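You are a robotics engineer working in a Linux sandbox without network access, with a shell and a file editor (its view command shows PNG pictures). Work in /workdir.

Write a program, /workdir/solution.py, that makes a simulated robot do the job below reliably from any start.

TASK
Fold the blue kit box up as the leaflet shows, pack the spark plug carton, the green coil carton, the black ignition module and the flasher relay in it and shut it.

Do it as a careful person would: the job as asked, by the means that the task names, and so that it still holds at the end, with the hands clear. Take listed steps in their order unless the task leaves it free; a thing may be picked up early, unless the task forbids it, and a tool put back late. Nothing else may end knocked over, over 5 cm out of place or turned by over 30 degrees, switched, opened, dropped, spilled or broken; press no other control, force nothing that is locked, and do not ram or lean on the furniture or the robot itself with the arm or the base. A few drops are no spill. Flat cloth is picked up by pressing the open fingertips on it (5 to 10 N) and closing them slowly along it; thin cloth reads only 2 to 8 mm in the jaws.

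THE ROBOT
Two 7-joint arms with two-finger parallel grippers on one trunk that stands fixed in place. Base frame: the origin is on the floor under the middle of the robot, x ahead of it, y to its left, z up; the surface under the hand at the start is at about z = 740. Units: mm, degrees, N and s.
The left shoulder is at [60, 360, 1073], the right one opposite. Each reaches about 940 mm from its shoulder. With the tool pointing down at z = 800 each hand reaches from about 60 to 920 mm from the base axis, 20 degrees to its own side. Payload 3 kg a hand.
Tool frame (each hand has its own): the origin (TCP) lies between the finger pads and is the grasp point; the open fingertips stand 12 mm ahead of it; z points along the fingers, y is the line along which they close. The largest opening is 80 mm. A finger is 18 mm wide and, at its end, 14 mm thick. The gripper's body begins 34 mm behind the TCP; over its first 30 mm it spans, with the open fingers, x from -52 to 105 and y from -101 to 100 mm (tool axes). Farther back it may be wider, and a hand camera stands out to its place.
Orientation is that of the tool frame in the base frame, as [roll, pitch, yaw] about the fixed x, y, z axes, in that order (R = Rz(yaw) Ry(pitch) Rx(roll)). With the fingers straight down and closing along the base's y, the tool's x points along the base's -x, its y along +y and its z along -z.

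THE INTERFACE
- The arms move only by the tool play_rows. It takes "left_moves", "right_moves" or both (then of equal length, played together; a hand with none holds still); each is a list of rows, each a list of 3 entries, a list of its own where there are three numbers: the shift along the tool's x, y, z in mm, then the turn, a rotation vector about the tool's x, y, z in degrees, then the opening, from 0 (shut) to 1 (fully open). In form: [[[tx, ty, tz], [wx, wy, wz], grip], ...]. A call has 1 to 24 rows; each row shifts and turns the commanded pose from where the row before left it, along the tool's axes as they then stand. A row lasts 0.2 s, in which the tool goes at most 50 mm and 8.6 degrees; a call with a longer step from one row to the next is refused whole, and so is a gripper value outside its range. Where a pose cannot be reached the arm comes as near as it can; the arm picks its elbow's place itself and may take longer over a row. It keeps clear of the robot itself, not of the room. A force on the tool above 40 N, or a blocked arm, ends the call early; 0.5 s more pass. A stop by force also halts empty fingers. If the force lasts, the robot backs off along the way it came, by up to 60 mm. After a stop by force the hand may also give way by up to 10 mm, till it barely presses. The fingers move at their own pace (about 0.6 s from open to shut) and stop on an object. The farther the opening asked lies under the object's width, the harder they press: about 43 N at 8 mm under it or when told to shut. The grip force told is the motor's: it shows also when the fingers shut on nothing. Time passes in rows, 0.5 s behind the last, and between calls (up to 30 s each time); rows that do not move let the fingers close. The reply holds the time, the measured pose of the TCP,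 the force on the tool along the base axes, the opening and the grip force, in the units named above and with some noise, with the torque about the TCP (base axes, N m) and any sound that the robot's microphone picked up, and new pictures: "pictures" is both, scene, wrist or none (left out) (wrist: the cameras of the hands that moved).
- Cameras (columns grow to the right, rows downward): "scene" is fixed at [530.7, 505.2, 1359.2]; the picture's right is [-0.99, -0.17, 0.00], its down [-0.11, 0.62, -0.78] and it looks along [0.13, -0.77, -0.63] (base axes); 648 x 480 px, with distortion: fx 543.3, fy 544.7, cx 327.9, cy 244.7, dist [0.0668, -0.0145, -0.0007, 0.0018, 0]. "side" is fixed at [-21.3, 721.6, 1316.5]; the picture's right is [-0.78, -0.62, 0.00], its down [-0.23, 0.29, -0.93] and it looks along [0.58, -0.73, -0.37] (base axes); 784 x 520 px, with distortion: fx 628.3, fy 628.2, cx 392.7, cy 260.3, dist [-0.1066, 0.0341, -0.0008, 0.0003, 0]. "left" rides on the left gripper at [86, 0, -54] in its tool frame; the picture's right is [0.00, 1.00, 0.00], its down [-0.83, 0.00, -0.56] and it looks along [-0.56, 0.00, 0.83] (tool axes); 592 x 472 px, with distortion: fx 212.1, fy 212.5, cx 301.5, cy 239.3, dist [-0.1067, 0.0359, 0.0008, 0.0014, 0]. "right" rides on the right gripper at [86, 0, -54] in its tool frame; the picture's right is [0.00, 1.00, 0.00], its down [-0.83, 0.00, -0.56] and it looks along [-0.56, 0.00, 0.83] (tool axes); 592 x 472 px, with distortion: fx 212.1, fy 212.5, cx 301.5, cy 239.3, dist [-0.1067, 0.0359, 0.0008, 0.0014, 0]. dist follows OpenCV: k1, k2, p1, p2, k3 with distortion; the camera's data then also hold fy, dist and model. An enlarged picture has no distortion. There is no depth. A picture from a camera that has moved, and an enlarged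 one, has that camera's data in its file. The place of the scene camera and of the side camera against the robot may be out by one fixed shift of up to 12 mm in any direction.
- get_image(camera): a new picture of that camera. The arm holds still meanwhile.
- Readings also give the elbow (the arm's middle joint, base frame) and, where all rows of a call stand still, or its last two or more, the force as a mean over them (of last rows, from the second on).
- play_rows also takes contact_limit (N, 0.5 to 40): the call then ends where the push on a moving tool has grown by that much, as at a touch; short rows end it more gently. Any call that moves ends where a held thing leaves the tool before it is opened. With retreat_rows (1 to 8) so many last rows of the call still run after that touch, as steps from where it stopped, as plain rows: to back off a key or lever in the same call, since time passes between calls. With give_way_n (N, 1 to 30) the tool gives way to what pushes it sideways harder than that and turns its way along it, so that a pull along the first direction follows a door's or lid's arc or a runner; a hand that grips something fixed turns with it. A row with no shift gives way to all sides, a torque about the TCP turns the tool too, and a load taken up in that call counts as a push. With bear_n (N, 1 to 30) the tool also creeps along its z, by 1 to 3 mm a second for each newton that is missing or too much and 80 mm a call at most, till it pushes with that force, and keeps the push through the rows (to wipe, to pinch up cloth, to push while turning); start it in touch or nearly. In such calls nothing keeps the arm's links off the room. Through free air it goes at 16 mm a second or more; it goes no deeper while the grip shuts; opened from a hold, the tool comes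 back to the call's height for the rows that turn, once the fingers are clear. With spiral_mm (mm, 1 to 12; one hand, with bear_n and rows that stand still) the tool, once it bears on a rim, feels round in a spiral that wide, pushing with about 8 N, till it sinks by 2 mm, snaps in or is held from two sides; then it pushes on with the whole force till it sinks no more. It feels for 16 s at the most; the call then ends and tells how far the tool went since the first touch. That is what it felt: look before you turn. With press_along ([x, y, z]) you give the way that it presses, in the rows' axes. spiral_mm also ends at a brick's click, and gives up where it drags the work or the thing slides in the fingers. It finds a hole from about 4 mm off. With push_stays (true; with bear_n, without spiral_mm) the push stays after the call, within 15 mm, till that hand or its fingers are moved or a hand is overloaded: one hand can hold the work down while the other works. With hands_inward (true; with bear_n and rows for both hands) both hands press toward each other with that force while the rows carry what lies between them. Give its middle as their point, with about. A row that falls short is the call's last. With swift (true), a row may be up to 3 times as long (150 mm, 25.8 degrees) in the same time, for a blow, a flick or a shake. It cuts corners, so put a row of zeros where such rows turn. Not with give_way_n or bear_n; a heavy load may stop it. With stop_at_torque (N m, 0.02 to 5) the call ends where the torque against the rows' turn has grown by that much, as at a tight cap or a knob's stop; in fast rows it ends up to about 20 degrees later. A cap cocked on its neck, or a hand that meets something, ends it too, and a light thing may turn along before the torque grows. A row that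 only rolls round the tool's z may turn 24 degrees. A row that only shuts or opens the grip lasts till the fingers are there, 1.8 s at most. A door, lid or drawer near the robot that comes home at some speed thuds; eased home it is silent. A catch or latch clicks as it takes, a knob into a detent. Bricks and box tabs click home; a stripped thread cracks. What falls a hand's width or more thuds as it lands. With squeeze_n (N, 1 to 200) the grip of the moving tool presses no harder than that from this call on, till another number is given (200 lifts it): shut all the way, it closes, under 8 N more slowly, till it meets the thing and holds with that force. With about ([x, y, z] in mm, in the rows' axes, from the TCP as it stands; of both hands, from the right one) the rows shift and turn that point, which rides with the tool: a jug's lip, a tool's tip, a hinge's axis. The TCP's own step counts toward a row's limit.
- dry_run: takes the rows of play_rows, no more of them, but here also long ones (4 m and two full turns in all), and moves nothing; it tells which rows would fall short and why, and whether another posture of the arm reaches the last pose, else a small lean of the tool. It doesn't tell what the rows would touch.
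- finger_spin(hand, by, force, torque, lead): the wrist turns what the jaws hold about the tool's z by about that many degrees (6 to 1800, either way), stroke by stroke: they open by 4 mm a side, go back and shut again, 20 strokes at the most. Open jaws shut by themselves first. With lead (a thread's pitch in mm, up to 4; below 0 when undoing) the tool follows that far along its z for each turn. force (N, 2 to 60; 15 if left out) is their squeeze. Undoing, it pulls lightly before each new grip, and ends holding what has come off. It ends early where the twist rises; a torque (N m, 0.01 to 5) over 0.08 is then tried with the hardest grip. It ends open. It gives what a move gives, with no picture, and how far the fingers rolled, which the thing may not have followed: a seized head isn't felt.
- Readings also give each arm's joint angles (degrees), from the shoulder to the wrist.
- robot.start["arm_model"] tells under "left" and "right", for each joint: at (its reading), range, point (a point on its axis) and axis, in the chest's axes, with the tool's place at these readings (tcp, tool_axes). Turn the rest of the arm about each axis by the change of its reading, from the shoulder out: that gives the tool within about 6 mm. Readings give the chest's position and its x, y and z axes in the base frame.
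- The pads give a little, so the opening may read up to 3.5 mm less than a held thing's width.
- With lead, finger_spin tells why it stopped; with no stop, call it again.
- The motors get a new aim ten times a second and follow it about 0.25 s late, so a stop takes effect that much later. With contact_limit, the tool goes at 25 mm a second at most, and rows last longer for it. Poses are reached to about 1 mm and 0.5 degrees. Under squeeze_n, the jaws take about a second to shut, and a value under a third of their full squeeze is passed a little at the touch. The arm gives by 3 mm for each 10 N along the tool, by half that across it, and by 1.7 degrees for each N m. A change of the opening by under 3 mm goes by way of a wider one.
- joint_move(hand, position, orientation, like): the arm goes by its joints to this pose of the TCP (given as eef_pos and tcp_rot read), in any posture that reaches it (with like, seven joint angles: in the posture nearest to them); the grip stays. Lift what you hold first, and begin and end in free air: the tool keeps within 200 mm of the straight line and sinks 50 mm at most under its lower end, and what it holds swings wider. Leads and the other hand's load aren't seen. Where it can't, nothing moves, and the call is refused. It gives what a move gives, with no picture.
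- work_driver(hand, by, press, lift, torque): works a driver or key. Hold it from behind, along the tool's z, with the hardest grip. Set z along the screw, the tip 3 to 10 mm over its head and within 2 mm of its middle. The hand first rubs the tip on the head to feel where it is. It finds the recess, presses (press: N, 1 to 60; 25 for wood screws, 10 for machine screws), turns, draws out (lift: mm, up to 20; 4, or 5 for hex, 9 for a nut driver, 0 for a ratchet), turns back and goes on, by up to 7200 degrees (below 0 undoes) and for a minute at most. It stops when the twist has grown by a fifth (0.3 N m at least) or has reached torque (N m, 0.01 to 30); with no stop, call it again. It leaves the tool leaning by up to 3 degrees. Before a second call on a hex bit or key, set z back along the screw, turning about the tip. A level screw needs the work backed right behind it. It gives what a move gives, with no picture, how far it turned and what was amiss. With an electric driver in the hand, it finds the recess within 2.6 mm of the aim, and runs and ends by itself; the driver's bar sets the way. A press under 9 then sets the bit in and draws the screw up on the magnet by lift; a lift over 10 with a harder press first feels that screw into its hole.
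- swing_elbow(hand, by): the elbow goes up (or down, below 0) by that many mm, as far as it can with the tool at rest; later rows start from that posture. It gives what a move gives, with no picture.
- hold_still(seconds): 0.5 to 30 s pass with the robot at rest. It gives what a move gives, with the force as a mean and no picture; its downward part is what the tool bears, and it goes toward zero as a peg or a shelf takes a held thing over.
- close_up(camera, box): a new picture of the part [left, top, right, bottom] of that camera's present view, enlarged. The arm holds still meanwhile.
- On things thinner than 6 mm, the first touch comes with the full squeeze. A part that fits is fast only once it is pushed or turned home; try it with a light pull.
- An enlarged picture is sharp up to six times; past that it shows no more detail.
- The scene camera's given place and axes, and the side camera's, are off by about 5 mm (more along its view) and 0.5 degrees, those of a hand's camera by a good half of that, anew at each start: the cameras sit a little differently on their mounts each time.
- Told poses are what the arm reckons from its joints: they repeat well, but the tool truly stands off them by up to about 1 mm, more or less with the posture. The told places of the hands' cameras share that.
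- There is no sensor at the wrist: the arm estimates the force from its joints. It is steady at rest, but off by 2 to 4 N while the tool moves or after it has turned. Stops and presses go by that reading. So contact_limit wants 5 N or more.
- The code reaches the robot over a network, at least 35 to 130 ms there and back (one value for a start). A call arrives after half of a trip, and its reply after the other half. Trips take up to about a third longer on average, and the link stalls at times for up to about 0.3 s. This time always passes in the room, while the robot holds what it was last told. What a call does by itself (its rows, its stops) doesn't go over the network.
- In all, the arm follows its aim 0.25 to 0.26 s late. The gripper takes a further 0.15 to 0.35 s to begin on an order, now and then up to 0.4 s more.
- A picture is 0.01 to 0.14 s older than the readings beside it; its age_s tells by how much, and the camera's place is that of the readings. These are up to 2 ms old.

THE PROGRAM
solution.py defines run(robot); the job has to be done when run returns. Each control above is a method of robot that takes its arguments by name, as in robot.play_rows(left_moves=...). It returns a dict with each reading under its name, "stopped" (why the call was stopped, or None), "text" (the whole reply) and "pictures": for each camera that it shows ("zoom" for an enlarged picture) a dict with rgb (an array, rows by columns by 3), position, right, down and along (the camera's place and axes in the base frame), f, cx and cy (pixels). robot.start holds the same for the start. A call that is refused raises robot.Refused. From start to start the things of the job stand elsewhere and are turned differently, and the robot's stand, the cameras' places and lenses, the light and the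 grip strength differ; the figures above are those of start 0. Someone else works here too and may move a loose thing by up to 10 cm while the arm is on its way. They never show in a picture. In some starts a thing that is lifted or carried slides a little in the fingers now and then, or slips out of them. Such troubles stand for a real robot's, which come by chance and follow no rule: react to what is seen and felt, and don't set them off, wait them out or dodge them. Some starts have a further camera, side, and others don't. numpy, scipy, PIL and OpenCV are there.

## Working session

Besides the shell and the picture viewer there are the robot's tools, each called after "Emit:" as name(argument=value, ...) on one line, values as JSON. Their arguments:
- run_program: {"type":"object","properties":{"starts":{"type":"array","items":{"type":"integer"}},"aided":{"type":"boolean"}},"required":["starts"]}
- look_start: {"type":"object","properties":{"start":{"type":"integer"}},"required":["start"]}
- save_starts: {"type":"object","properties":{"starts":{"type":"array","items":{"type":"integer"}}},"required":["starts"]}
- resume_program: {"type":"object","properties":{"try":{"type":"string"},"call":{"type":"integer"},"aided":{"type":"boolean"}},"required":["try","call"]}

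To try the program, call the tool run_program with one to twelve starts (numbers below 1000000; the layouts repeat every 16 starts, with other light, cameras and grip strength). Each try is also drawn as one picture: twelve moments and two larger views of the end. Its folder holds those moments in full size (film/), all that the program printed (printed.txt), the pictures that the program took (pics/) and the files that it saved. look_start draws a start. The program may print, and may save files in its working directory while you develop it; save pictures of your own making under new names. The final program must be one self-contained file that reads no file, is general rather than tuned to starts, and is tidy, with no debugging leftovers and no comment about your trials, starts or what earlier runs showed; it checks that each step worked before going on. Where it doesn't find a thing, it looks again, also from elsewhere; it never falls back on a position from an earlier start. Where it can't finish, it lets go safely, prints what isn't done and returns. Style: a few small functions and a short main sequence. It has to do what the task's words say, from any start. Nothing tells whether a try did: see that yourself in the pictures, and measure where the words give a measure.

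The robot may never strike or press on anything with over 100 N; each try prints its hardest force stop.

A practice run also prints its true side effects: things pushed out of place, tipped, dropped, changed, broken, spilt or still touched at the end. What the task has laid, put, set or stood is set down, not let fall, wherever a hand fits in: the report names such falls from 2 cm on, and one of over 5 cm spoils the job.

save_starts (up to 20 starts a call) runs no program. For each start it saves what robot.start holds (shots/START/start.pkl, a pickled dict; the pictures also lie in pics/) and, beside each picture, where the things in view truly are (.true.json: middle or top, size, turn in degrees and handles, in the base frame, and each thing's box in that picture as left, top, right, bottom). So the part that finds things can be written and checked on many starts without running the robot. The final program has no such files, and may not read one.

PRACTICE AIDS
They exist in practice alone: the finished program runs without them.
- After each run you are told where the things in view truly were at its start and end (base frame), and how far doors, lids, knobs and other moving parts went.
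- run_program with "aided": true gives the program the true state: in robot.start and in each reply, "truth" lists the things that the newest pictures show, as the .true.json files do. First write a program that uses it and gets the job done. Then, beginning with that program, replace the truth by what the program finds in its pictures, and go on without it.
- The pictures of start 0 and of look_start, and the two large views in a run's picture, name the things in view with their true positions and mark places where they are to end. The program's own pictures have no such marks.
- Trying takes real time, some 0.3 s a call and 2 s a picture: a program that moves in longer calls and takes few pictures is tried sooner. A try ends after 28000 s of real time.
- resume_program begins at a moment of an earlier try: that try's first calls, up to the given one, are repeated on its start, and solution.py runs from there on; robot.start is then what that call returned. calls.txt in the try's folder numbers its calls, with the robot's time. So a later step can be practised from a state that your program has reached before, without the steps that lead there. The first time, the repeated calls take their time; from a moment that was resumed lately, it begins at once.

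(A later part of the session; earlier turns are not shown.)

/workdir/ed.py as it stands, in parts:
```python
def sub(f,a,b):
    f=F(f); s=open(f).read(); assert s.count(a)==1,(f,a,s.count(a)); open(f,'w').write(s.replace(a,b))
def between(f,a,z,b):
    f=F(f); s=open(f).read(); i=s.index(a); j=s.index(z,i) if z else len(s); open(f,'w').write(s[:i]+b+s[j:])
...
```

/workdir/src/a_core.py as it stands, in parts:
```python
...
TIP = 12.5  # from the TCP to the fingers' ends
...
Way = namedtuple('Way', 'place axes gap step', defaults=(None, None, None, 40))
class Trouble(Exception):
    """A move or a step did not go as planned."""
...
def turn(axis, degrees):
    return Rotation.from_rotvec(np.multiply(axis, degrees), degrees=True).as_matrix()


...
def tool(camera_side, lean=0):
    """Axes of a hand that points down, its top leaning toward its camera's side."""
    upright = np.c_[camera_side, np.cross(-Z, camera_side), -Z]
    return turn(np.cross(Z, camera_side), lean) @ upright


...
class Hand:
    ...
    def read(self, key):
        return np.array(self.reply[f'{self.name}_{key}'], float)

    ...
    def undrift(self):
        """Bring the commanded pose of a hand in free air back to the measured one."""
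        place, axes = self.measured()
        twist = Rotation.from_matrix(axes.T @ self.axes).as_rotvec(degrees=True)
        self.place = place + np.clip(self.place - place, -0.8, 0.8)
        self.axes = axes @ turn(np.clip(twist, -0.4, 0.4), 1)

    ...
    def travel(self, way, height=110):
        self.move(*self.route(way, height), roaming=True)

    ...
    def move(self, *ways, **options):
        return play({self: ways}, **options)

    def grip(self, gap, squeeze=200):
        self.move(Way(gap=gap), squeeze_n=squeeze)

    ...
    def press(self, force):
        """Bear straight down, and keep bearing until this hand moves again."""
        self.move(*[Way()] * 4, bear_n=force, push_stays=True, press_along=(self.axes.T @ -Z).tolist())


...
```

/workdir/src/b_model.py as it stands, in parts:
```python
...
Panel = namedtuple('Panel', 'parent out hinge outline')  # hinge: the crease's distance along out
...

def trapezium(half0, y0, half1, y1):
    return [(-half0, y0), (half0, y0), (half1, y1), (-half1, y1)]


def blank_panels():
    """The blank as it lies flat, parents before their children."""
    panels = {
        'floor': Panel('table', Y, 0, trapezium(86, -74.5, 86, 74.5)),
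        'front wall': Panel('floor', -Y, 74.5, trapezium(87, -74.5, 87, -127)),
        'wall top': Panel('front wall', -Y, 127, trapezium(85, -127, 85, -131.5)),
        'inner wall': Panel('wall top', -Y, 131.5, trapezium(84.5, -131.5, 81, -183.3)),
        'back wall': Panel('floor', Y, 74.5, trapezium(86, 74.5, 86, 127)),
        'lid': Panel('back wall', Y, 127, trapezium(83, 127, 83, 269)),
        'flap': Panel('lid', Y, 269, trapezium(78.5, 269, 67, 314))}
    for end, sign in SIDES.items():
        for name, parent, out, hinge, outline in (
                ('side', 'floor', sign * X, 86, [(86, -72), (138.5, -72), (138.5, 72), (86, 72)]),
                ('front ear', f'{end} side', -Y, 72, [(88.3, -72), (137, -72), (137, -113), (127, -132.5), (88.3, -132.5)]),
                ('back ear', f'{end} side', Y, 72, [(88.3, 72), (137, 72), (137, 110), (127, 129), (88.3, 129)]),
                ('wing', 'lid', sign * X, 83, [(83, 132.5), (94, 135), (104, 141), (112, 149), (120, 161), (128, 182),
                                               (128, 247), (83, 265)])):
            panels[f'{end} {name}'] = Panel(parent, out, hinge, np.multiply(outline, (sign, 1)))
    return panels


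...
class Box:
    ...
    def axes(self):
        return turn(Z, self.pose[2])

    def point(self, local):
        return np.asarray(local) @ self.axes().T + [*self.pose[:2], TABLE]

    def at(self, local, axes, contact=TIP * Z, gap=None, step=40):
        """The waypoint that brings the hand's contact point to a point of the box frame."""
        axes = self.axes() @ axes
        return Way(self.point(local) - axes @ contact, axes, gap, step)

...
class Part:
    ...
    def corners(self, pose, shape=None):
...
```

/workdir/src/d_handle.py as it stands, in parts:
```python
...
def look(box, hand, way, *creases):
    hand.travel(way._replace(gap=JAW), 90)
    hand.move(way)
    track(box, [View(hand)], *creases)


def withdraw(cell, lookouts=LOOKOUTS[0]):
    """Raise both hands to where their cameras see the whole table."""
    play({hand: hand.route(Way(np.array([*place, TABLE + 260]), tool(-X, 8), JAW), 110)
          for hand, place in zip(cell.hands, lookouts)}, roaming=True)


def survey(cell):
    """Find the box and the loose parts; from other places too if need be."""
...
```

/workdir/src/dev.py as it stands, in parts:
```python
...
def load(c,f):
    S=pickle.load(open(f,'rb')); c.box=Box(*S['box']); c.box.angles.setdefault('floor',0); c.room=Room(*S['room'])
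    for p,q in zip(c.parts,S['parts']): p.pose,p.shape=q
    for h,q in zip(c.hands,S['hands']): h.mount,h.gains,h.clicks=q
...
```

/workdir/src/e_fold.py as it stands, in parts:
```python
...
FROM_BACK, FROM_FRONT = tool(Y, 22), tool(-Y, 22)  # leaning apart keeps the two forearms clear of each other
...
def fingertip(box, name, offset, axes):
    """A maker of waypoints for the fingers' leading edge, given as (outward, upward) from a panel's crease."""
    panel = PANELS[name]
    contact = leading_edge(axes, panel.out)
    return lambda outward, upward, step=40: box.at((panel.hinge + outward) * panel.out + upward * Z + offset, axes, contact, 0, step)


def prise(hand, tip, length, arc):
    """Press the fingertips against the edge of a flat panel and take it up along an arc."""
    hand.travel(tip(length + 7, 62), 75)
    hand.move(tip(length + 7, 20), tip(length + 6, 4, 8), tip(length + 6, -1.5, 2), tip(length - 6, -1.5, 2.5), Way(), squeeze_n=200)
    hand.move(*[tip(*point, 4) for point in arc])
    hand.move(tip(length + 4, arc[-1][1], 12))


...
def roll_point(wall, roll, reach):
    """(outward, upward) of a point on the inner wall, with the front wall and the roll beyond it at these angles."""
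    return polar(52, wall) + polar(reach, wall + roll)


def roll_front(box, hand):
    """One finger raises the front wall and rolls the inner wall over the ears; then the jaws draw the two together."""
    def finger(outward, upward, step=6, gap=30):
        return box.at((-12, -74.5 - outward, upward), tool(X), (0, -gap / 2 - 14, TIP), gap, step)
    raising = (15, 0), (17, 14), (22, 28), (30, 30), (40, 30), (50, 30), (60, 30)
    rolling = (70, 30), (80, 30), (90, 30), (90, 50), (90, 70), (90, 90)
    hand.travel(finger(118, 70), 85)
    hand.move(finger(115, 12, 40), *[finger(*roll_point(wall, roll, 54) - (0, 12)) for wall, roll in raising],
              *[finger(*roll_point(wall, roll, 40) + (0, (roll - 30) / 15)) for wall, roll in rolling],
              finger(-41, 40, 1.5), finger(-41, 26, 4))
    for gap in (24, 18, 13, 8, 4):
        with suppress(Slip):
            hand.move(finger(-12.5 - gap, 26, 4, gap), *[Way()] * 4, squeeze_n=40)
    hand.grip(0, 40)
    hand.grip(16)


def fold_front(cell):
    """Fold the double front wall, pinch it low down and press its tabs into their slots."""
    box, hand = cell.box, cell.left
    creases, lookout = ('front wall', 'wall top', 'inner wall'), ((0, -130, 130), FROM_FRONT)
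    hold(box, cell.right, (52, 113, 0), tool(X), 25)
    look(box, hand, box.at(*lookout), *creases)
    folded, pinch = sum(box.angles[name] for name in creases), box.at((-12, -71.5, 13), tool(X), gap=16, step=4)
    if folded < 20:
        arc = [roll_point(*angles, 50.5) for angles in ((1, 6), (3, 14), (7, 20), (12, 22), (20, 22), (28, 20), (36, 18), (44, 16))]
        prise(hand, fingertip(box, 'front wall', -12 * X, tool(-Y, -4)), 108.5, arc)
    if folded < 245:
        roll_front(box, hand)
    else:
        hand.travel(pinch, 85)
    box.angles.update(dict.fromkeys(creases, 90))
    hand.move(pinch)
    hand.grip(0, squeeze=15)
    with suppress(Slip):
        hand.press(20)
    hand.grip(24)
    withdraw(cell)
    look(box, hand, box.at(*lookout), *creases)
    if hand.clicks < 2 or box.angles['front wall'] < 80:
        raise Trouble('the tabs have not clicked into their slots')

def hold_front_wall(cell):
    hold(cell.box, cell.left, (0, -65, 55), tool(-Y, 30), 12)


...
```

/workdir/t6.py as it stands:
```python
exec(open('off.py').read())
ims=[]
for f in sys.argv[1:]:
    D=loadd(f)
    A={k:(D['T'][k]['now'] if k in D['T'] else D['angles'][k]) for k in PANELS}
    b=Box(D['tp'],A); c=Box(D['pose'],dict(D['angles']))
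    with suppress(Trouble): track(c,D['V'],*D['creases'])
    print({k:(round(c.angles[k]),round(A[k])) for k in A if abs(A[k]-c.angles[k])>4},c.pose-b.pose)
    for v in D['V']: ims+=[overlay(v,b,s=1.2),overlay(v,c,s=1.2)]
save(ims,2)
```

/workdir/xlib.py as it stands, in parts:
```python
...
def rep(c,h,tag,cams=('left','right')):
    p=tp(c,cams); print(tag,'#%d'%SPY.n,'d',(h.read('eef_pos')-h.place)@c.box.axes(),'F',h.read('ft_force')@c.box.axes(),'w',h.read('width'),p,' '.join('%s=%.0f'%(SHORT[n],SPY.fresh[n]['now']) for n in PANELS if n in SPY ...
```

View /workdir/pics/a.png

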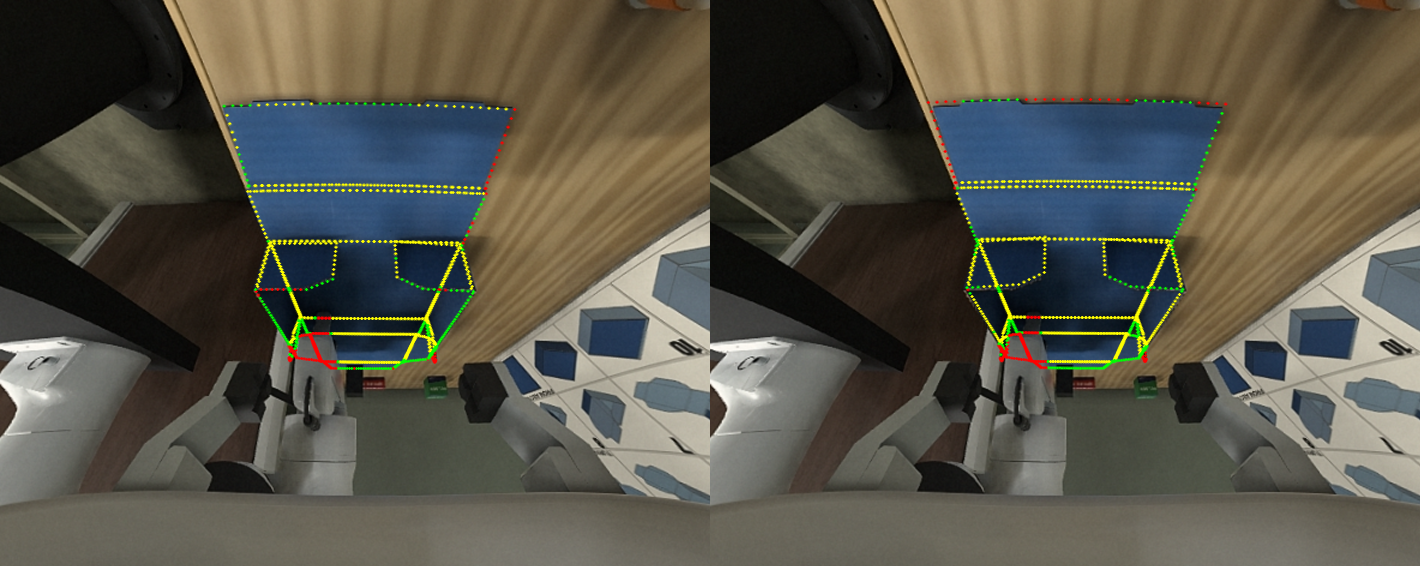

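```bash
cd /workdir && cat > x1.py <<'E'
def exp(c):
    load(c,'/workdir/runs/079_start5/state4.pkl')
    global play,hold,look
    _p=play; c.box.pose=np.array([592.2,-108.1,179.3])
    hold=look=lambda *a:None
    def play(plans,**k):
        try: r=_p(plans,**k)
        finally:
            if not k.get('roaming'):
                h=next(iter(plans)); rep(c,h,h.name[0]+' %s'%((h.read('eef_pos')-c.box.point((0,0,0)))@c.box.axes()),('right','left','scene'))
        return r
    fold_front(c)
E
./mx x1.py
```

```text
(no output)
```

Emit:
resume_program(try="079_start5", call=283, aided=true)

```text
start 5: the program ran to its end; ended at 513 s after 73 calls; force stops 0; side effects: none; picture: runs/081_start5/film.png
truly, at the start (base frame, mm): blue kit box middle [658.0, -137.0, 741.0], turned 171.0 degrees; spark plug carton middle [604.0, -473.0, 753.0], turned -158.0 degrees; blue kit box inside top [658.0, -138.0, 742.0], turned 171.0 degrees; green coil carton middle [771.0, -486.0, 762.0], turned -46.0 degrees; black ignition module middle [628.0, 179.0, 751.0], turned 121.0 degrees; flasher relay middle [573.0, 81.0, 760.0], turned -32.0 degrees; blue kit box right lid wing middle [525.0, -320.0, 741.0], turned to 0.0 degrees (shut 90.0, open 0.0); blue kit box lid flap middle [613.0, -424.0, 741.0], turned to -0.0 degrees (shut 90.0, open 0.0); blue kit box lid middle [627.0, -332.0, 741.0], turned to -0.0 degrees (shut 90.0, open 0.0); blue kit box right front ear middle [563.0, -19.0, 741.0], turned to -0.0 degrees (shut 90.0, open 0.0); blue kit box right back ear middle [532.0, -218.0, 741.0], turned to 0.0 degrees (shut 90.0, open 0.0); blue kit box back wall middle [642.0, -236.0, 741.0], turned to -0.0 degrees (shut 90.0, open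 0.0); blue kit box left lid wing middle [728.0, -352.0, 741.0], turned to 0.0 degrees (shut 90.0, open 0.0); blue kit box right side middle [547.0, -119.0, 741.0], turned to -0.0 degrees (shut 90.0, open 0.0); blue kit box inner wall middle [682.0, 18.0, 741.0], turned to -0.0 degrees (shut 90.0, open 0.0); blue kit box wall top middle [678.0, -9.0, 741.0], turned to -0.0 degrees (shut 90.0, open 0.0)
truly, at the end (base frame, mm): blue kit box middle [590.0, -59.0, 741.0], turned 180.0 degrees; spark plug carton middle [600.0, -521.0, 752.0], turned 180.0 degrees; blue kit box inside top [590.0, -60.0, 742.0], turned 180.0 degrees; green coil carton middle [770.0, -527.0, 762.0], turned 180.0 degrees; black ignition module middle [635.0, 189.0, 751.0], turned -180.0 degrees; flasher relay middle [711.0, 120.0, 760.0], turned 1.0 degrees; blue kit box wall top middle [590.0, 47.0, 784.0], turned to 58.0 degrees (shut 90.0, open 0.0); blue kit box lid flap middle [590.0, -350.0, 741.0], turned to 0.1 degrees (shut 90.0, open 0.0); blue kit box inner wall middle [590.0, 22.0, 794.0], turned to 53.6 degrees (shut 90.0, open 0.0); blue kit box front wall middle [590.0, 32.0, 761.0], turned to 51.5 degrees (shut 90.0, open 0.0); blue kit box right front ear middle [534.0, 13.0, 767.0], turned to 89.2 degrees (shut 90.0, open 0.0); blue kit box left front ear middle [647.0, 13.0, 767.0], turned to 89.0 degrees (shut 90.0, open 0.0); blue kit box lid middle [590.0, -257.0, 741.0], turned to 0.2 degrees (shut 90.0, open 0.0); blue kit box right lid wing middle [488.0, -261.0, 741.0], turned to 0.6 degrees (shut 90.0, open 0.0); blue kit box left lid wing middle [693.0, -261.0, 741.0], turned to 0.5 degrees (shut 90.0, open 0.0); blue kit box right side middle [504.0, -59.0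, 767.0], turned to 90.0 degrees (shut 90.0, open 0.0)
truly, parts that move: blue kit box right lid wing turns from 90 (shut) to 0 (open) degrees: 0 at the start, 0 to 0.6 on the way, 0.6 at the end; blue kit box lid flap turns from 90 (shut) to 0 (open) degrees: -0 at the start, -0 to 0.1 on the way, 0.1 at the end; blue kit box lid turns from 90 (shut) to 0 (open) degrees: -0 at the start, -0 to 0.2 on the way, 0.2 at the end; blue kit box right front ear turns from 90 (shut) to 0 (open) degrees: -0 at the start, -0 to 90.2 on the way, 89.2 at the end; blue kit box right back ear turns from 90 (shut) to 0 (open) degrees: 0 at the start, -21.2 to 0 on the way, -21.2 at the end; blue kit box back wall turns from 90 (shut) to 0 (open) degrees: -0 at the start, -0.1 to 0.1 on the way, 0 at the end; blue kit box left lid wing turns from 90 (shut) to 0 (open) degrees: 0 at the start, 0 to 0.5 on the way, 0.5 at the end; blue kit box right side turns from 90 (shut) to 0 (open) degrees: -0 at the start, -0 to 90.1 on the way, 90 at the end
```

```bash
cd /workdir && ./lg 250 'drift| parts '; ls runs/081_start5/pics | tail -50 | tr '\n' ' '
```

```text
/workdir/runs/081_start5
l [ -12.2 -187.6   12.6] #6 d [-0.2 -2.5  1. ] F [3.1 1.4 0.7] w 0.0 [ 593. -111.  179.] NS=89 NFE=88 NBE=-21 FFE=88 FBE=-21
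l [ -11.7 -145.7   93.1] #11 d [ 0.3 -0.4  0.1] F [ 3.3  4.2 -2.8] w 0.0 [ 593. -111.  179.] FW=38 WT=16 IW=11 NS=89 NFE=88 NBE=-21 FS=90 FFE=88 FBE=-21
l [ -12.  -194.8   93.1] #15 d [-0.   0.3  0.1] F [ 4.9  7.8 -1.8] w 0.0 [ 593. -111.  179.] FW=12 WT=4 NS=89 NFE=88 NBE=-21 FS=90 FFE=88 FBE=-21
    CLOSE #22 13 hand/hand door 217
l [-11.8 -61.4  38.8] #25 d [0.2 1.1 0.3] F [0.7 0.7 2. ] w 30.4 [ 594. -111.  179.] FW=90 WT=102 IW=40 NS=90 NFE=90 NBE=-21 FS=90 FFE=90
    CLOSE #26 12 hand/hand door 217
l [-11.8 -63.2  37.9] #29 d [ 0.2  0.8 -0.6] F [1.2 2.5 0.1] w 25.1 [ 594. -111.  179.] FW=90 WT=102 IW=48 NS=90 NFE=90 NBE=-21 FS=90 FFE=90
    CLOSE #30 13 hand/hand door 217
l [-11.7 -65.8  38.3] #33 d [ 0.3  1.2 -0.2] F [ 0.3  3.4 -0.8] w 18.7 [ 594. -111.  179.] FW=90 WT=101 IW=58 NS=90 NFE=90 NBE=-21 FS=90 FFE=90
    CLOSE #34 14 hand/hand door 217
l [-10.9 -67.2  38.1] #37 d [ 1.1  2.3 -0.4] F [-0.5  6.5  0. ] w 14.2 [ 593. -110.  180.] FW=89 WT=98 IW=66 NS=90 NFE=90 NBE=-21 FS=90 FFE=90
l [-10.6 -68.5  38.8] #41 d [1.4 3.5 0.3] F [1.4 8.2 0.4] w 12.6 [ 593. -110.  180.] FW=89 WT=90 IW=76 NS=90 NFE=90 NBE=-21 FS=90 FFE=90
l [-10.2 -69.1  38.9] #45 d [1.8 4.9 0.4] F [ 2.1 11.4 -0.5] w 12.5 [ 593. -109.  180.] FW=89 WT=89 IW=78 NS=90 NFE=90 NBE=-21 FS=90 FFE=90
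l [-10.4 -69.9  38.9] #49 d [1.6 4.1 0.4] F [2.7 8.5 0.3] w 10.7 [ 593. -109.  180.] FW=89 WT=82 IW=87 NS=90 NFE=90 NBE=-21 FS=90 FFE=90
l [-10.3 -70.2  38.9] #53 d [1.7 3.8 0.4] F [-0.5  1.   0.6] w 16.8 [ 593. -109.  180.] FW=89 WT=82 IW=83 NS=90 NFE=90 NBE=-21 FS=90 FFE=90
    CLOSE #54 13 hand/hand door 217
l [-12.3 -69.4  28.1] #57 d [-0.3  2.1  2.6] F [0.1 3.9 4.6] w 17.3 [ 593. -109.  180.] FW=89 WT=86 IW=82 NS=90 NFE=90 NBE=-21 FS=90 FFE=90
    CLOSE #58 12 hand/hand door 217
l [-11.9 -69.5  28. ] #61 d [0.1 2.  2.5] F [1.3 3.2 5.1] w 11.8 [ 593. -109.  180.] FW=89 WT=78 IW=94 NFE=90 NBE=-21 FS=90 FFE=90
    CLOSE #62 12 hand/hand door 217
l [-12.5 -69.5  26.5] #65 d [0. 0. 0.] F [ 3.8  0.2 17.8] w 11.5 [ 593. -109.  180.] FW=90 WT=77 IW=95 NFE=90 NBE=-21 FS=90 FFE=90
    CLOSE #66 13 hand/hand door 217
l [-12.7 -71.4  20.1] #69 d [-0.3 -1.9 -6.4] F [0.4 0.5 8.1] w 24.3 [ 593. -109.  180.] FW=89 WT=85 IW=84 NFE=90 NBE=-21 FS=90 FFE=90
Traceback (most recent call last):
  File "solution.py", line 1306, in run
    try: exp(c)
         ~~~^^^
  File "solution.py", line 1302, in exp
    fold_front(c)
    ~~~~~~~~~~^^^
  File "solution.py", line 1022, in fold_front
    raise Trouble('the tabs have not clicked into their slots')
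<run_path>.Trouble: the tabs have not clicked into their slots

365_scene.json 365_scene.png 367_right.json 367_right.png 368_left.json 368_left.png 369_scene.json 369_scene.png 371_right.json 371_right.png 372_left.json 372_left.png 373_scene.json 373_scene.png 375_right.json 375_right.png 376_left.json 376_left.png 377_scene.json 377_scene.png 379_right.json 379_right.png 380_left.json 380_left.png 381_scene.json 381_scene.png 383_right.json 383_right.png 384_left.json 384_left.png 385_scene.json 385_scene.png 387_right.json 387_right.png 388_left.json 388_left.png 389_scene.json 389_scene.png 391_right.json 391_right.png 392_left.json 392_left.png 393_scene.json 393_scene.png 395_right.json 395_right.png 396_left.json 396_left.png 397_scene.json 397_scene.png 
```

```bash
cd /workdir && sed -n '330,340p' runs/081_start5/calls.txt | tr '\n' ';'; wc -l runs/081_start5/calls.txt; cat > x1.py <<'E'
def exp(c):
    load(c,'/workdir/runs/079_start5/state4.pkl')
    box,hand=c.box,c.left; box.pose=np.array([592.2,-108.1,179.3])
    def r(tag): rep(c,hand,tag+' %s ff%.0f'%((hand.read('eef_pos')-c.box.point((0,0,0)))@c.box.axes(),hand.read('finger_force')),('left','scene'))
    for z in (19,11):
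        hand.move(box.at((-12,-70,z),tool(X),gap=20,step=4),Way()); r('down')
        with suppress(Slip): hand.grip(0)
        r('pinch')
        if z>11: hand.grip(20); r('open')
    hand.grip(0,4); r('soft')
    with suppress(Slip): hand.press(20)
    r('press')
    hand.move(Way(hand.place+6*Z,step=3)); r('ease')
    hand.grip(24); r('open')
E
./mx x1.py
```

```text
330 494.8 s get_image;331 495.1 s get_image;332 495.2 s get_image;333 496.9 s play_rows;334 497.0 s get_image;335 497.1 s get_image;336 497.2 s get_image;337 498.7 s play_rows;338 498.8 s get_image;339 498.9 s get_image;340 499.0 s get_image;356 runs/081_start5/calls.txt
```

Emit:
resume_program(try="081_start5", call=333, aided=true)

```text
start 5: the program ran to its end; ended at 512 s after 27 calls; force stops 0; side effects: kit box is still touched; kit box lid is still touched; kit box roll is still touched; picture: runs/082_start5/film.png
truly, at the start (base frame, mm): blue kit box middle [658.0, -137.0, 741.0], turned 171.0 degrees; spark plug carton middle [604.0, -473.0, 753.0], turned -158.0 degrees; blue kit box inside top [658.0, -138.0, 742.0], turned 171.0 degrees; green coil carton middle [771.0, -486.0, 762.0], turned -46.0 degrees; black ignition module middle [628.0, 179.0, 751.0], turned 121.0 degrees; flasher relay middle [573.0, 81.0, 760.0], turned -32.0 degrees; blue kit box right lid wing middle [525.0, -320.0, 741.0], turned to 0.0 degrees (shut 90.0, open 0.0); blue kit box lid flap middle [613.0, -424.0, 741.0], turned to -0.0 degrees (shut 90.0, open 0.0); blue kit box lid middle [627.0, -332.0, 741.0], turned to -0.0 degrees (shut 90.0, open 0.0); blue kit box right front ear middle [563.0, -19.0, 741.0], turned to -0.0 degrees (shut 90.0, open 0.0); blue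 kit box right back ear middle [532.0, -218.0, 741.0], turned to 0.0 degrees (shut 90.0, open 0.0); blue kit box back wall middle [642.0, -236.0, 741.0], turned to -0.0 degrees (shut 90.0, open 0.0); blue kit box left lid wing middle [728.0, -352.0, 741.0], turned to 0.0 degrees (shut 90.0, open 0.0); blue kit box right side middle [547.0, -119.0, 741.0], turned to -0.0 degrees (shut 90.0, open 0.0); blue kit box inner wall middle [682.0, 18.0, 741.0], turned to -0.0 degrees (shut 90.0, open 0.0); blue kit box wall top middle [678.0, -9.0, 741.0], turned to -0.0 degrees (shut 90.0, open 0.0)
truly, at the end (base frame, mm): blue kit box middle [593.0, -108.0, 741.0], turned -180.0 degrees; spark plug carton middle [600.0, -521.0, 752.0], turned 180.0 degrees; blue kit box inside top [593.0, -109.0, 742.0], turned -180.0 degrees; green coil carton middle [770.0, -527.0, 762.0], turned 180.0 degrees; black ignition module middle [635.0, 189.0, 751.0], turned -180.0 degrees; flasher relay middle [711.0, 120.0, 760.0], turned 1.0 degrees; blue kit box front wall middle [593.0, -33.0, 767.0], turned to 89.5 degrees (shut 90.0, open 0.0); blue kit box inner wall middle [593.0, -38.0, 767.0], turned to 89.6 degrees (shut 90.0, open 0.0); blue kit box wall top middle [593.0, -36.0, 793.0], turned to 89.6 degrees (shut 90.0, open 0.0); blue kit box left front ear middle [650.0, -35.0, 767.0], turned to 89.6 degrees (shut 90.0, open 0.0); blue kit box right back ear middle [497.0, -206.0, 767.0], turned to -21.2 degrees (shut 90.0, open 0.0); blue kit box back wall middle [593.0, -209.0, 741.0], turned to 0.0 degrees (shut 90.0, open 0.0); blue kit box right front ear middle [536.0, -36.0, 767.0], turned to 89.6 degrees (shut 90.0, open 0.0); blue kit box lid middle [594.0, -306.0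, 741.0], turned to 0.0 degrees (shut 90.0, open 0.0); blue kit box left side middle [679.0, -108.0, 767.0], turned to 89.9 degrees (shut 90.0, open 0.0); blue kit box right lid wing middle [491.0, -310.0, 741.0], turned to 0.6 degrees (shut 90.0, open 0.0)
truly, parts that move: blue kit box right lid wing turns from 90 (shut) to 0 (open) degrees: 0 at the start, 0 to 0.6 on the way, 0.6 at the end; blue kit box lid flap turns from 90 (shut) to 0 (open) degrees: -0 at the start, -0 to -0 on the way, -0 at the end; blue kit box lid turns from 90 (shut) to 0 (open) degrees: -0 at the start, -0 to -0 on the way, 0 at the end; blue kit box right front ear turns from 90 (shut) to 0 (open) degrees: -0 at the start, -0 to 90.2 on the way, 89.6 at the end; blue kit box right back ear turns from 90 (shut) to 0 (open) degrees: 0 at the start, -21.2 to 0 on the way, -21.2 at the end; blue kit box back wall turns from 90 (shut) to 0 (open) degrees: -0 at the start, -0 to 0.1 on the way, 0 at the end; blue kit box left lid wing turns from 90 (shut) to 0 (open) degrees: 0 at the start, 0 to 0 on the way, 0 at the end; blue kit box right side turns from 90 (shut) to 0 (open) degrees: -0 at the start, -0 to 89.2 on the way, 89.2 at the end
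```

```bash
cd /workdir && ./lg 250 'drift| parts |CLOSE'
```

```text
/workdir/runs/082_start5
down [-13.5 -72.1  32.8] ff2 #3 d [-1.5 -2.1  1.3] F [1.1 4.3 4.2] w 20.6 [ 593. -109.  180.] FW=89 WT=85 IW=83 NFE=90 NBE=-21 FS=90 FFE=90
pinch [-13.2 -72.7  33.4] ff21 #6 d [-1.2 -2.7  1.9] F [4.6 1.9 7.3] w 6.2 [ 593. -108.  180.] FW=90 WT=74 IW=106 NFE=90 NBE=-21 FS=90 FFE=90
open [-13.5 -72.7  33.6] ff0 #9 d [-1.5 -2.7  2.1] F [ 0.7  0.3 -0.3] w 20.3 [ 593. -108.  180.] FW=90 WT=73 IW=106 NFE=90 NBE=-21 FS=90 FFE=90
down [-13.6 -74.1  23.2] ff0 #12 d [-1.6 -4.1 -0.3] F [-0.6  0.1  0. ] w 20.3 [ 593. -108.  180.] FW=90 WT=73 IW=105 NFE=90 NBE=-21 FS=90 FFE=90
pinch [-13.5 -72.8  22.8] ff21 #15 d [-1.5 -2.8 -0.7] F [-1.2  4.1  0. ] w 6.2 [ 593. -108.  180.] FW=90 WT=74 IW=106 NFE=90 NBE=-21 FS=90 FFE=90
soft [-13.5 -72.8  22.9] ff5 #18 d [-1.5 -2.8 -0.6] F [-0.6  4.7 -0.5] w 6.7 [ 593. -108.  180.] FW=90 WT=74 IW=106 NFE=90 NBE=-21 FS=90 FFE=90
    #19 t=508 None ['heard: click, click'] l [607.6 -35.4 759.4] F[-4.1  1.4 18.8] w6.7
press [-14.5 -72.9  19.4] ff6 #21 d [0. 0. 0.] F [ 4.1 -1.3 18.8] w 6.7 [ 593. -108.  180.] FW=90 WT=89 IW=91 NFE=90 NBE=-21 FS=90 FFE=90
ease [-14.6 -72.9  19.4] ff5 #24 d [-0.1 -0.  -6. ] F [ 1.4 -1.6  9.2] w 6.6 [ 593. -108.  180.] FW=90 WT=90 IW=91 NFE=90 NBE=-21 FS=90 FFE=90
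open [-14.5 -73.3  19.5] ff0 #27 d [ 0.  -0.4 -5.9] F [-0.4 -2.   2.7] w 23.7 [ 593. -108.  180.] FW=90 WT=90 IW=90 NFE=90 NBE=-21 FS=90 FFE=90
```

```bash
cd /workdir && cat ed.py && python3 - <<'E'
from ed import *
sub('b',"""        'inner wall': Panel('wall top', -Y, 131.5, trapezium(84.5, -131.5, 81, -183.3)),
""","""        'inner wall': Panel('wall top', -Y, 131.5, mirrored((84.5, -131.5), (81, -183), (66, -183), (66, -185), (30, -185), (30, -183))),
""")
sub('b',"""def trapezium(half0, y0, half1, y1):
    return [(-half0, y0), (half0, y0), (half1, y1), (-half1, y1)]
""","""def mirrored(*corners):
    return [*corners, *[(-x, y) for x, y in corners[::-1]]]


def trapezium(half0, y0, half1, y1):
    return mirrored((half0, y0), (half1, y1))
""")
between('e','def roll_front','def hold_front_wall','''def roll_front(box, hand):
    """One finger raises the front wall and rolls the inner wall over the ears; then the jaws draw the two together."""
    def finger(outward, upward, step=6, gap=30, tilt=0):
        spin = turn(X, tilt)
        return box.at((-12, -74.5, 0) + spin @ (0, -outward, upward), spin @ tool(X), (0, -gap / 2 - 14, TIP), gap, step)
    raising = (15, 0), (17, 14), (22, 28), (30, 30), (40, 30), (50, 30), (60, 30)
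    rolling = (70, 30), (80, 30), (90, 30), (90, 50), (90, 70), (90, 90)
    if box.angles['wall top'] + box.angles['inner wall'] < 75:
        hand.travel(finger(118, 70), 85)
        hand.move(finger(115, 12, 40), *[finger(*roll_point(wall, roll, 54) - (0, 12)) for wall, roll in raising],
                  *[finger(*roll_point(wall, roll, 40) + (0, (roll - 30) / 15)) for wall, roll in rolling])
    else:  # rolled before and sprung back: the jaws straddle it and rock it upright
        hand.travel(finger(-52, 85, gap=46, tilt=40), 110)
        hand.move(finger(-52, 85, 40, 46, 40), *[finger(-52, 46, 6, 46, tilt) for tilt in (40, 30, 20, 10)], finger(-57, 46, 3, 46))
    hand.move(finger(-41, 40, 1.5), finger(-41, 26, 4))
    for gap in (24, 18, 13, 8, 4):
        with suppress(Slip):
            hand.move(finger(-12.5 - gap, 26, 4, gap), *[Way()] * 4, squeeze_n=200)


def seat_tabs(box, hand):
    """Pinch the double wall ever lower until its tabs stand over their slots, then press them in with the palm."""
    for height in (26, 19, 11):
        hand.grip(20)
        hand.undrift()
        hand.move(box.at((-12, -70.5, height), tool(X), step=4))
        with suppress(Slip):
            hand.grip(0)
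    with suppress(Slip):
        hand.grip(0, squeeze=4)
        hand.press(20)
    hand.move(Way(hand.place + 20 * Z, gap=20, step=5), squeeze_n=200)


def fold_front(cell):
    box, hand = cell.box, cell.left
    creases, lookout = ('front wall', 'wall top', 'inner wall'), ((0, -130, 130), FROM_FRONT)
    hold(box, cell.right, (52, 113, 0), tool(X), 25)
    look(box, hand, box.at(*lookout), *creases)
    folded = sum(box.angles[name] for name in creases)
    if folded < 20:
        arc = [roll_point(*angles, 50.5) for angles in ((1, 6), (3, 14), (7, 20), (12, 22), (20, 22), (28, 20), (36, 18), (44, 16))]
        prise(hand, fingertip(box, 'front wall', -12 * X, tool(-Y, -4)), 108.5, arc)
    if folded < 245:
        roll_front(box, hand)
    else:
        hand.travel(box.at((-12, -70.5, 26), tool(X), gap=20), 85)
    box.angles.update(dict.fromkeys(creases, 90))
    for _ in range(3):
        if hand.clicks < 2:
            seat_tabs(box, hand)
    withdraw(cell)
    look(box, hand, box.at(*lookout), *creases)
    if hand.clicks < 2 or box.angles['front wall'] < 80:
        raise Trouble('the tabs have not clicked into their slots')


''')
E
python3 t6.py runs/079_start5/d0283_box.pkl runs/079_start0/d0251_box.pkl runs/079_start1/d0279_box.pkl runs/079_start2/d0319_box.pkl; cat off.py t5.py
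```

```text
def sub(f,a,b):
    f=F(f); s=open(f).read(); assert s.count(a)==1,(f,a,s.count(a)); open(f,'w').write(s.replace(a,b))
def between(f,a,z,b):
    f=F(f); s=open(f).read(); i=s.index(a); j=s.index(z,i) if z else len(s); open(f,'w').write(s[:i]+b+s[j:])
def F(f):
    import glob
    return glob.glob('/workdir/src/%s_*.py'%f)[0] if len(f)==1 else '/workdir/src/'+f
{} [-0.71  0.43  0.13]
{} [-0.25  0.9  -0.64]
{} [ 0.84 -0.8  -0.1 ]
{'near side': (92, 88)} [-1.43 -0.01  0.44]
import sys,glob,pickle,time,types
src=''.join(open(f).read() for f in sorted(glob.glob('/workdir/src/[a-e]_*.py')))
exec(compile(src,'all','exec'))
np.set_printoptions(precision=2,suppress=True,linewidth=200)
def mkview(pic,name='left',mount=None,hand=None):
    h=hand or types.SimpleNamespace(name=name,mount=np.zeros(6) if mount is None else mount)
    h.robot=types.SimpleNamespace(get_image=lambda camera:{'pictures':{camera:pic}})
    return View(h)
def tdict(*trs):
    T={}
    for tr in trs:
        if isinstance(tr,dict): tr=tr.get('things',tr)
        for t in tr: T[t['name'].replace('blue kit box ','').replace('right ','near ').replace('left ','far ').replace('lid ','').replace('black ','').replace('green ','')]=t
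    return T
def overlay(v,box=None,parts=(),s=1):
    im=cv2.resize(v.picture['rgb'],None,fx=s,fy=s,interpolation=cv2.INTER_CUBIC)
    if box is not None:
        P=box.rims(v.eye)
        for q,d in zip(v.project(P),v.edge_distance(P)):
            if abs(q).max()<2000: cv2.circle(im,tuple(np.int32(((q+.5)*s-.5)*16)),14,(0,255,0) if abs(d)<1 else (255,0,0) if d<0 else (255,255,0),-1,cv2.LINE_AA,4)
    for p in parts:
        if p.pose is not None: cv2.polylines(im,[cv2.convexHull(np.int32(np.clip((v.project(p.corners(p.pose))+.5)*s-.5,-3000,3000)*16))],True,(255,0,255),1,cv2.LINE_AA,4)
    return im
def save(ims,cols,f='pics/a.png'):
    ims=list(ims)+[ims[0]*0]*(-len(ims)%cols)
    cv2.imwrite(f,np.vstack([np.hstack(ims[i:i+cols]) for i in range(0,len(ims),cols)])[...,::-1])
def loadd(f):
    D=pickle.load(open(f,'rb')); H={}
    for n,p,m,g in D['pics']: H.setdefault(n,types.SimpleNamespace(name=n,mount=m,gains=g))
    D['V']=[mkview(p,hand=H[n]) for n,p,m,g in D['pics']]
    t=D['T']['blue kit box']; D['tp']=np.r_[t['centre'][:2],t['yaw']%360]; D['room']=D['room'] and Room(*D['room'])
    return D
exec(open('off.py').read())
S={n:''.join(w[0] for w in n.split()).upper() if ' ' in n else n for n in PANELS}; S.update({'far wing':'FWG','near wing':'NWG'})
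prev=None
for f in sorted(glob.glob(sys.argv[1]+'/d*_box.pkl')):
    D=loadd(f)
    A={k:(D['T'][k]['now'] if k in D['T'] else 0) for k in PANELS}
    for mode in ('prior','flat','up') if D['creases'] else ('prior',):
        ang=dict(A)
        for k in D['creases']: ang[k]={'prior':D['angles'][k],'flat':0,'up':88 if k==D['creases'][0] else 0}[mode]
        b=Box(D['pose'],ang); t=time.time()
        try: track(b,D['V'],*D['creases'])
        except Trouble as e: print(e)
        print(f[-12:-8],mode,np.round(np.r_[b.pose[:2]-D['tp'][:2],wrap(b.pose[2]-D['tp'][2])],1),' '.join('%s=%.0f/%.0f'%(S[k],a,A[k]) for k,a in b.angles.items() if abs(a)>3 or abs(A[k])>3),'%.1fs'%(time.time()-t))
```

```bash
cd /workdir && cat > x1.py <<'E'
def exp(c):
    load(c,'/workdir/runs/079_start5/state4.pkl')
    c.box.angles.update({'front wall':51,'wall top':18,'inner wall':91})
    global play
    _p=play
    survey(c)
    def play(plans,**k):
        try: r=_p(plans,**k)
        finally:
            if not k.get('roaming'):
                h=next(iter(plans)); rep(c,h,h.name[0]+' %s'%((h.read('eef_pos')-c.box.point((0,0,0)))@c.box.axes()),('left','scene'))
        return r
    fold_front(c)
E
./mx x1.py
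```

```text
(no output)
```

Emit:
resume_program(try="079_start5", call=342, aided=true)

```text
start 5: the program ran to its end; ended at 633 s after 94 calls; force stops 0; side effects: none; picture: runs/083_start5/film.png
truly, at the start (base frame, mm): blue kit box middle [658.0, -137.0, 741.0], turned 171.0 degrees; spark plug carton middle [604.0, -473.0, 753.0], turned -158.0 degrees; blue kit box inside top [658.0, -138.0, 742.0], turned 171.0 degrees; green coil carton middle [771.0, -486.0, 762.0], turned -46.0 degrees; black ignition module middle [628.0, 179.0, 751.0], turned 121.0 degrees; flasher relay middle [573.0, 81.0, 760.0], turned -32.0 degrees; blue kit box right lid wing middle [525.0, -320.0, 741.0], turned to 0.0 degrees (shut 90.0, open 0.0); blue kit box lid flap middle [613.0, -424.0, 741.0], turned to -0.0 degrees (shut 90.0, open 0.0); blue kit box lid middle [627.0, -332.0, 741.0], turned to -0.0 degrees (shut 90.0, open 0.0); blue kit box right front ear middle [563.0, -19.0, 741.0], turned to -0.0 degrees (shut 90.0, open 0.0); blue kit box right back ear middle [532.0, -218.0, 741.0], turned to 0.0 degrees (shut 90.0, open 0.0); blue kit box back wall middle [642.0, -236.0, 741.0], turned to -0.0 degrees (shut 90.0, open 0.0); blue kit box left lid wing middle [728.0, -352.0, 741.0], turned to 0.0 degrees (shut 90.0, open 0.0); blue kit box right side middle [547.0, -119.0, 741.0], turned to -0.0 degrees (shut 90.0, open 0.0); blue kit box inner wall middle [682.0, 18.0, 741.0], turned to -0.0 degrees (shut 90.0, open 0.0); blue kit box wall top middle [678.0, -9.0, 741.0], turned to -0.0 degrees (shut 90.0, open 0.0)
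truly, at the end (base frame, mm): blue kit box middle [594.0, -111.0, 741.0], turned 179.0 degrees; spark plug carton middle [600.0, -521.0, 752.0], turned 180.0 degrees; blue kit box inside top [594.0, -112.0, 742.0], turned 179.0 degrees; green coil carton middle [770.0, -527.0, 762.0], turned 180.0 degrees; black ignition module middle [635.0, 189.0, 751.0], turned -180.0 degrees; flasher relay middle [711.0, 120.0, 760.0], turned 1.0 degrees; blue kit box wall top middle [595.0, -39.0, 793.0], turned to 88.6 degrees (shut 90.0, open 0.0); blue kit box front wall middle [595.0, -36.0, 767.0], turned to 89.5 degrees (shut 90.0, open 0.0); blue kit box inner wall middle [595.0, -41.0, 768.0], turned to 90.6 degrees (shut 90.0, open 0.0); blue kit box right front ear middle [538.0, -38.0, 767.0], turned to 89.6 degrees (shut 90.0, open 0.0); blue kit box left front ear middle [652.0, -39.0, 767.0], turned to 89.6 degrees (shut 90.0, open 0.0); blue kit box right side middle [508.0, -110.0, 767.0], turned to 89.2 degrees (shut 90.0, open 0.0); blue kit box left side middle [681.0, -112.0, 767.0], turned to 89.2 degrees (shut 90.0, open 0.0); blue kit box lid flap middle [591.0, -402.0, 741.0], turned to 0.4 degrees (shut 90.0, open 0.0); blue kit box back wall middle [593.0, -212.0, 741.0], turned to 0.0 degrees (shut 90.0, open 0.0); blue kit box right back ear middle [497.0, -208.0, 767.0], turned to -21.2 degrees (shut 90.0, open 0.0)
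truly, parts that move: blue kit box right lid wing turns from 90 (shut) to 0 (open) degrees: 0 at the start, 0 to 0.6 on the way, 0.6 at the end; blue kit box lid flap turns from 90 (shut) to 0 (open) degrees: -0 at the start, -0 to 0.4 on the way, 0.4 at the end; blue kit box lid turns from 90 (shut) to 0 (open) degrees: -0 at the start, -0.1 to -0 on the way, -0 at the end; blue kit box right front ear turns from 90 (shut) to 0 (open) degrees: -0 at the start, -0 to 90.8 on the way, 89.6 at the end; blue kit box right back ear turns from 90 (shut) to 0 (open) degrees: 0 at the start, -21.2 to 0 on the way, -21.2 at the end; blue kit box back wall turns from 90 (shut) to 0 (open) degrees: -0 at the start, -0 to 0.1 on the way, 0 at the end; blue kit box left lid wing turns from 90 (shut) to 0 (open) degrees: 0 at the start, 0 to 0.5 on the way, 0.5 at the end; blue kit box right side turns from 90 (shut) to 0 (open) degrees: -0 at the start, -0 to 90 on the way, 89.2 at the end
```

```bash
cd /workdir && ./lg 200 'drift| parts |CLOSE #[0-9]+ 1[0-9]'
```

```text
/workdir/runs/083_start5
  #3 t=555 box lr [ 591.3 -109.9  179.7] err [-0.7  0.1 -0.3] FW=51/51 WT=18/58 IW=91/51 NS=93 NFE=87 NBE=-21/-21 FS=92 FFE=89 FBE=-21/-21
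r [ 52.2 112.8  18.8] #9 d [ 0.2 -0.2  0.3] F [ 0.3  1.5 -0.9] w 79.7 [ 592. -110.  180.] NS=90 NFE=89 NBE=-21 FS=90 FBE=-21
r [ 52.3 112.5  13.9] #12 d [0. 0. 0.] F [ 9.6  1.8 26.1] w 79.5 [ 592. -110.  180.] NS=90 NFE=89 NBE=-21 FS=90 FBE=-21
l [  -0.9 -134.8  142.2] #19 d [-0.9 -0.1  0.6] F [ 3.8  6.1 -2. ] w 79.5 [ 593. -110.  180.] FW=51 WT=58 IW=51 NS=90 NFE=89 NBE=-21 FFE=89
  #20 t=572 box l [ 592.4 -109.9  179.5] err [-0.6  0.1 -0.5] FW=45/51 WT=20/58 IW=90/51 NS=93/90 NFE=87/89 NBE=-21/-21 FS=92 FFE=89/89 FBE=-21
    CLOSE #24 9 plate/plate door 218
l [-12.4 -54.6  58.9] #26 d [-0.4 -0.1  0.4] F [-1.  -1.1  1.7] w 45.8 [ 593. -110.  180.] FW=88 WT=58 IW=51 NFE=90 NBE=-21 FS=90 FFE=90
l [-11.6 -62.1  37.8] #29 d [ 0.4  0.4 -0.7] F [-0.2  1.5  0.4] w 29.9 [ 594. -111.  179.] FW=88 WT=77 IW=67 NFE=90 NBE=-21 FS=90 FFE=90
l [-12.2 -63.6  38.1] #32 d [-0.2  0.4 -0.4] F [-1.7 -0.1 -0.2] w 24.3 [ 594. -111.  179.] FW=89 WT=80 IW=70 NFE=90 NBE=-21 FS=90 FFE=90
l [-12.5 -66.7  37.6] #35 d [-0.5  0.3 -0.9] F [0.3 0.  0.9] w 18.1 [ 594. -111.  179.] FW=89 WT=85 IW=74 NFE=90 NBE=-21 FS=90 FFE=90
l [-12.5 -68.9  38. ] #38 d [-0.5  0.6 -0.5] F [-0.4  1.1  1.3] w 13.4 [ 594. -111.  179.] FW=89 WT=88 IW=80 NFE=90 NBE=-21 FS=90 FFE=90
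l [-12.  -69.7  38.1] #41 d [ 0.   2.3 -0.4] F [-0.3  3.7  0.3] w 11.4 [ 594. -111.  179.] FW=89 WT=83 IW=86 NFE=90 NBE=-21 FS=90 FFE=90
l [-11.7 -71.2  38.9] #44 d [0.3 2.8 0.4] F [-0.6  3.1  1.1] w 8.3 [ 594. -110.  180.] FW=90 WT=75 IW=100 NFE=90 NBE=-21 FS=90 FFE=90
l [-11.9 -73.4  38. ] #47 d [ 0.1  0.6 -0.5] F [-0.9 -0.4 -1.2] w 20.3 [ 594. -110.  180.] FW=89 WT=74 IW=101 NFE=90 NBE=-21 FS=90 FFE=90
l [-12.  -70.   37.7] #50 d [ 0.   0.5 -0.8] F [-1.4  0.2  0.3] w 20.3 [ 594. -110.  180.] FW=89 WT=74 IW=101 NFE=90 NBE=-21 FS=90 FFE=90
l [-12.9 -71.5  38.3] #53 d [-0.9 -1.  -0.2] F [-0.2 -1.7  0.5] w 6.7 [ 594. -111.  179.] FW=90 WT=72 IW=107 NFE=91 NBE=-21 FS=90 FFE=91
l [-12.2 -70.2  37.8] #56 d [-0.2  0.3 -0.7] F [-1.8  1.9  0.1] w 21.0 [ 594. -111.  179.] FW=89 WT=75 IW=87 NFE=90 NBE=-21 FS=90 FFE=90
l [-12.6 -69.5  30.7] #59 d [-0.6  1.  -0.8] F [0.9 0.8 0.1] w 20.8 [ 594. -111.  179.] FW=89 WT=81 IW=84 NFE=90 NBE=-21 FS=90 FFE=90
l [-12.2 -71.9  31.5] #62 d [-0.2 -1.4  0. ] F [ 1.9 -4.2  1.8] w 6.2 [ 594. -111.  179.] FW=90 WT=74 IW=106 NFE=90 NBE=-21 FS=89 FFE=90
l [-12.5 -71.5  31.3] #65 d [-0.5 -1.  -0.2] F [ 1.1 -0.6 -0.3] w 20.3 [ 594. -111.  179.] FW=90 WT=73 IW=105 NFE=90 NBE=-21 FS=89 FFE=90
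l [-11.6 -69.9  22.2] #68 d [ 0.4  0.6 -1.3] F [-0.2  0.8 -0.6] w 20.3 [ 594. -111.  179.] FW=90 WT=73 IW=105 NFE=90 NBE=-21 FS=89 FFE=90
l [-13.2 -71.4  22.8] #71 d [-1.2 -0.9 -0.7] F [ 2.  -3.2  0. ] w 6.2 [ 595. -111.  179.] FW=90 WT=73 IW=107 NFE=90 NBE=-21 FS=89 FFE=90
l [-13.1 -71.5  22.8] #74 d [-1.1 -1.  -0.7] F [-0.5 -0.9 -1.1] w 6.4 [ 595. -111.  179.] FW=90 WT=73 IW=107 NFE=90 NBE=-21 FS=89 FFE=90
    #75 t=614 None ['heard: click, click'] l [606.6 -39.  759.5] F[-6.9  7.3 20. ] w6.7
l [-13.6 -71.1  19.5] #77 d [0. 0. 0.] F [ 7.  -7.2 20. ] w 6.7 [ 595. -111.  179.] FW=90 WT=88 IW=91 NFE=90 NBE=-21 FS=89 FFE=90
l [-12.2 -69.6  29.6] #80 d [ 1.4  1.4 -9.9] F [-1.  -0.3 -0.5] w 19.8 [ 595. -111.  179.] FW=90 WT=89 IW=91 NFE=90 NBE=-21 FS=89 FFE=90
l [  -0.2 -135.4  141.3] #93 d [-0.2 -0.8 -0.3] F [ 3.7  6.1 -1.2] w 79.7 [ 594. -111.  179.] FW=90 WT=89 IW=91 NS=89 NFE=90 NBE=-21 FS=89 FFE=90
  #94 t=632 box l [ 593.7 -109.9  179.3] err [-0.3  1.1  0.3] FW=89/90 WT=92/89 IW=92/91 NS=93/89 NFE=87/90 NBE=-21/-21 FS=92/89 FFE=89/90 FBE=-21
```

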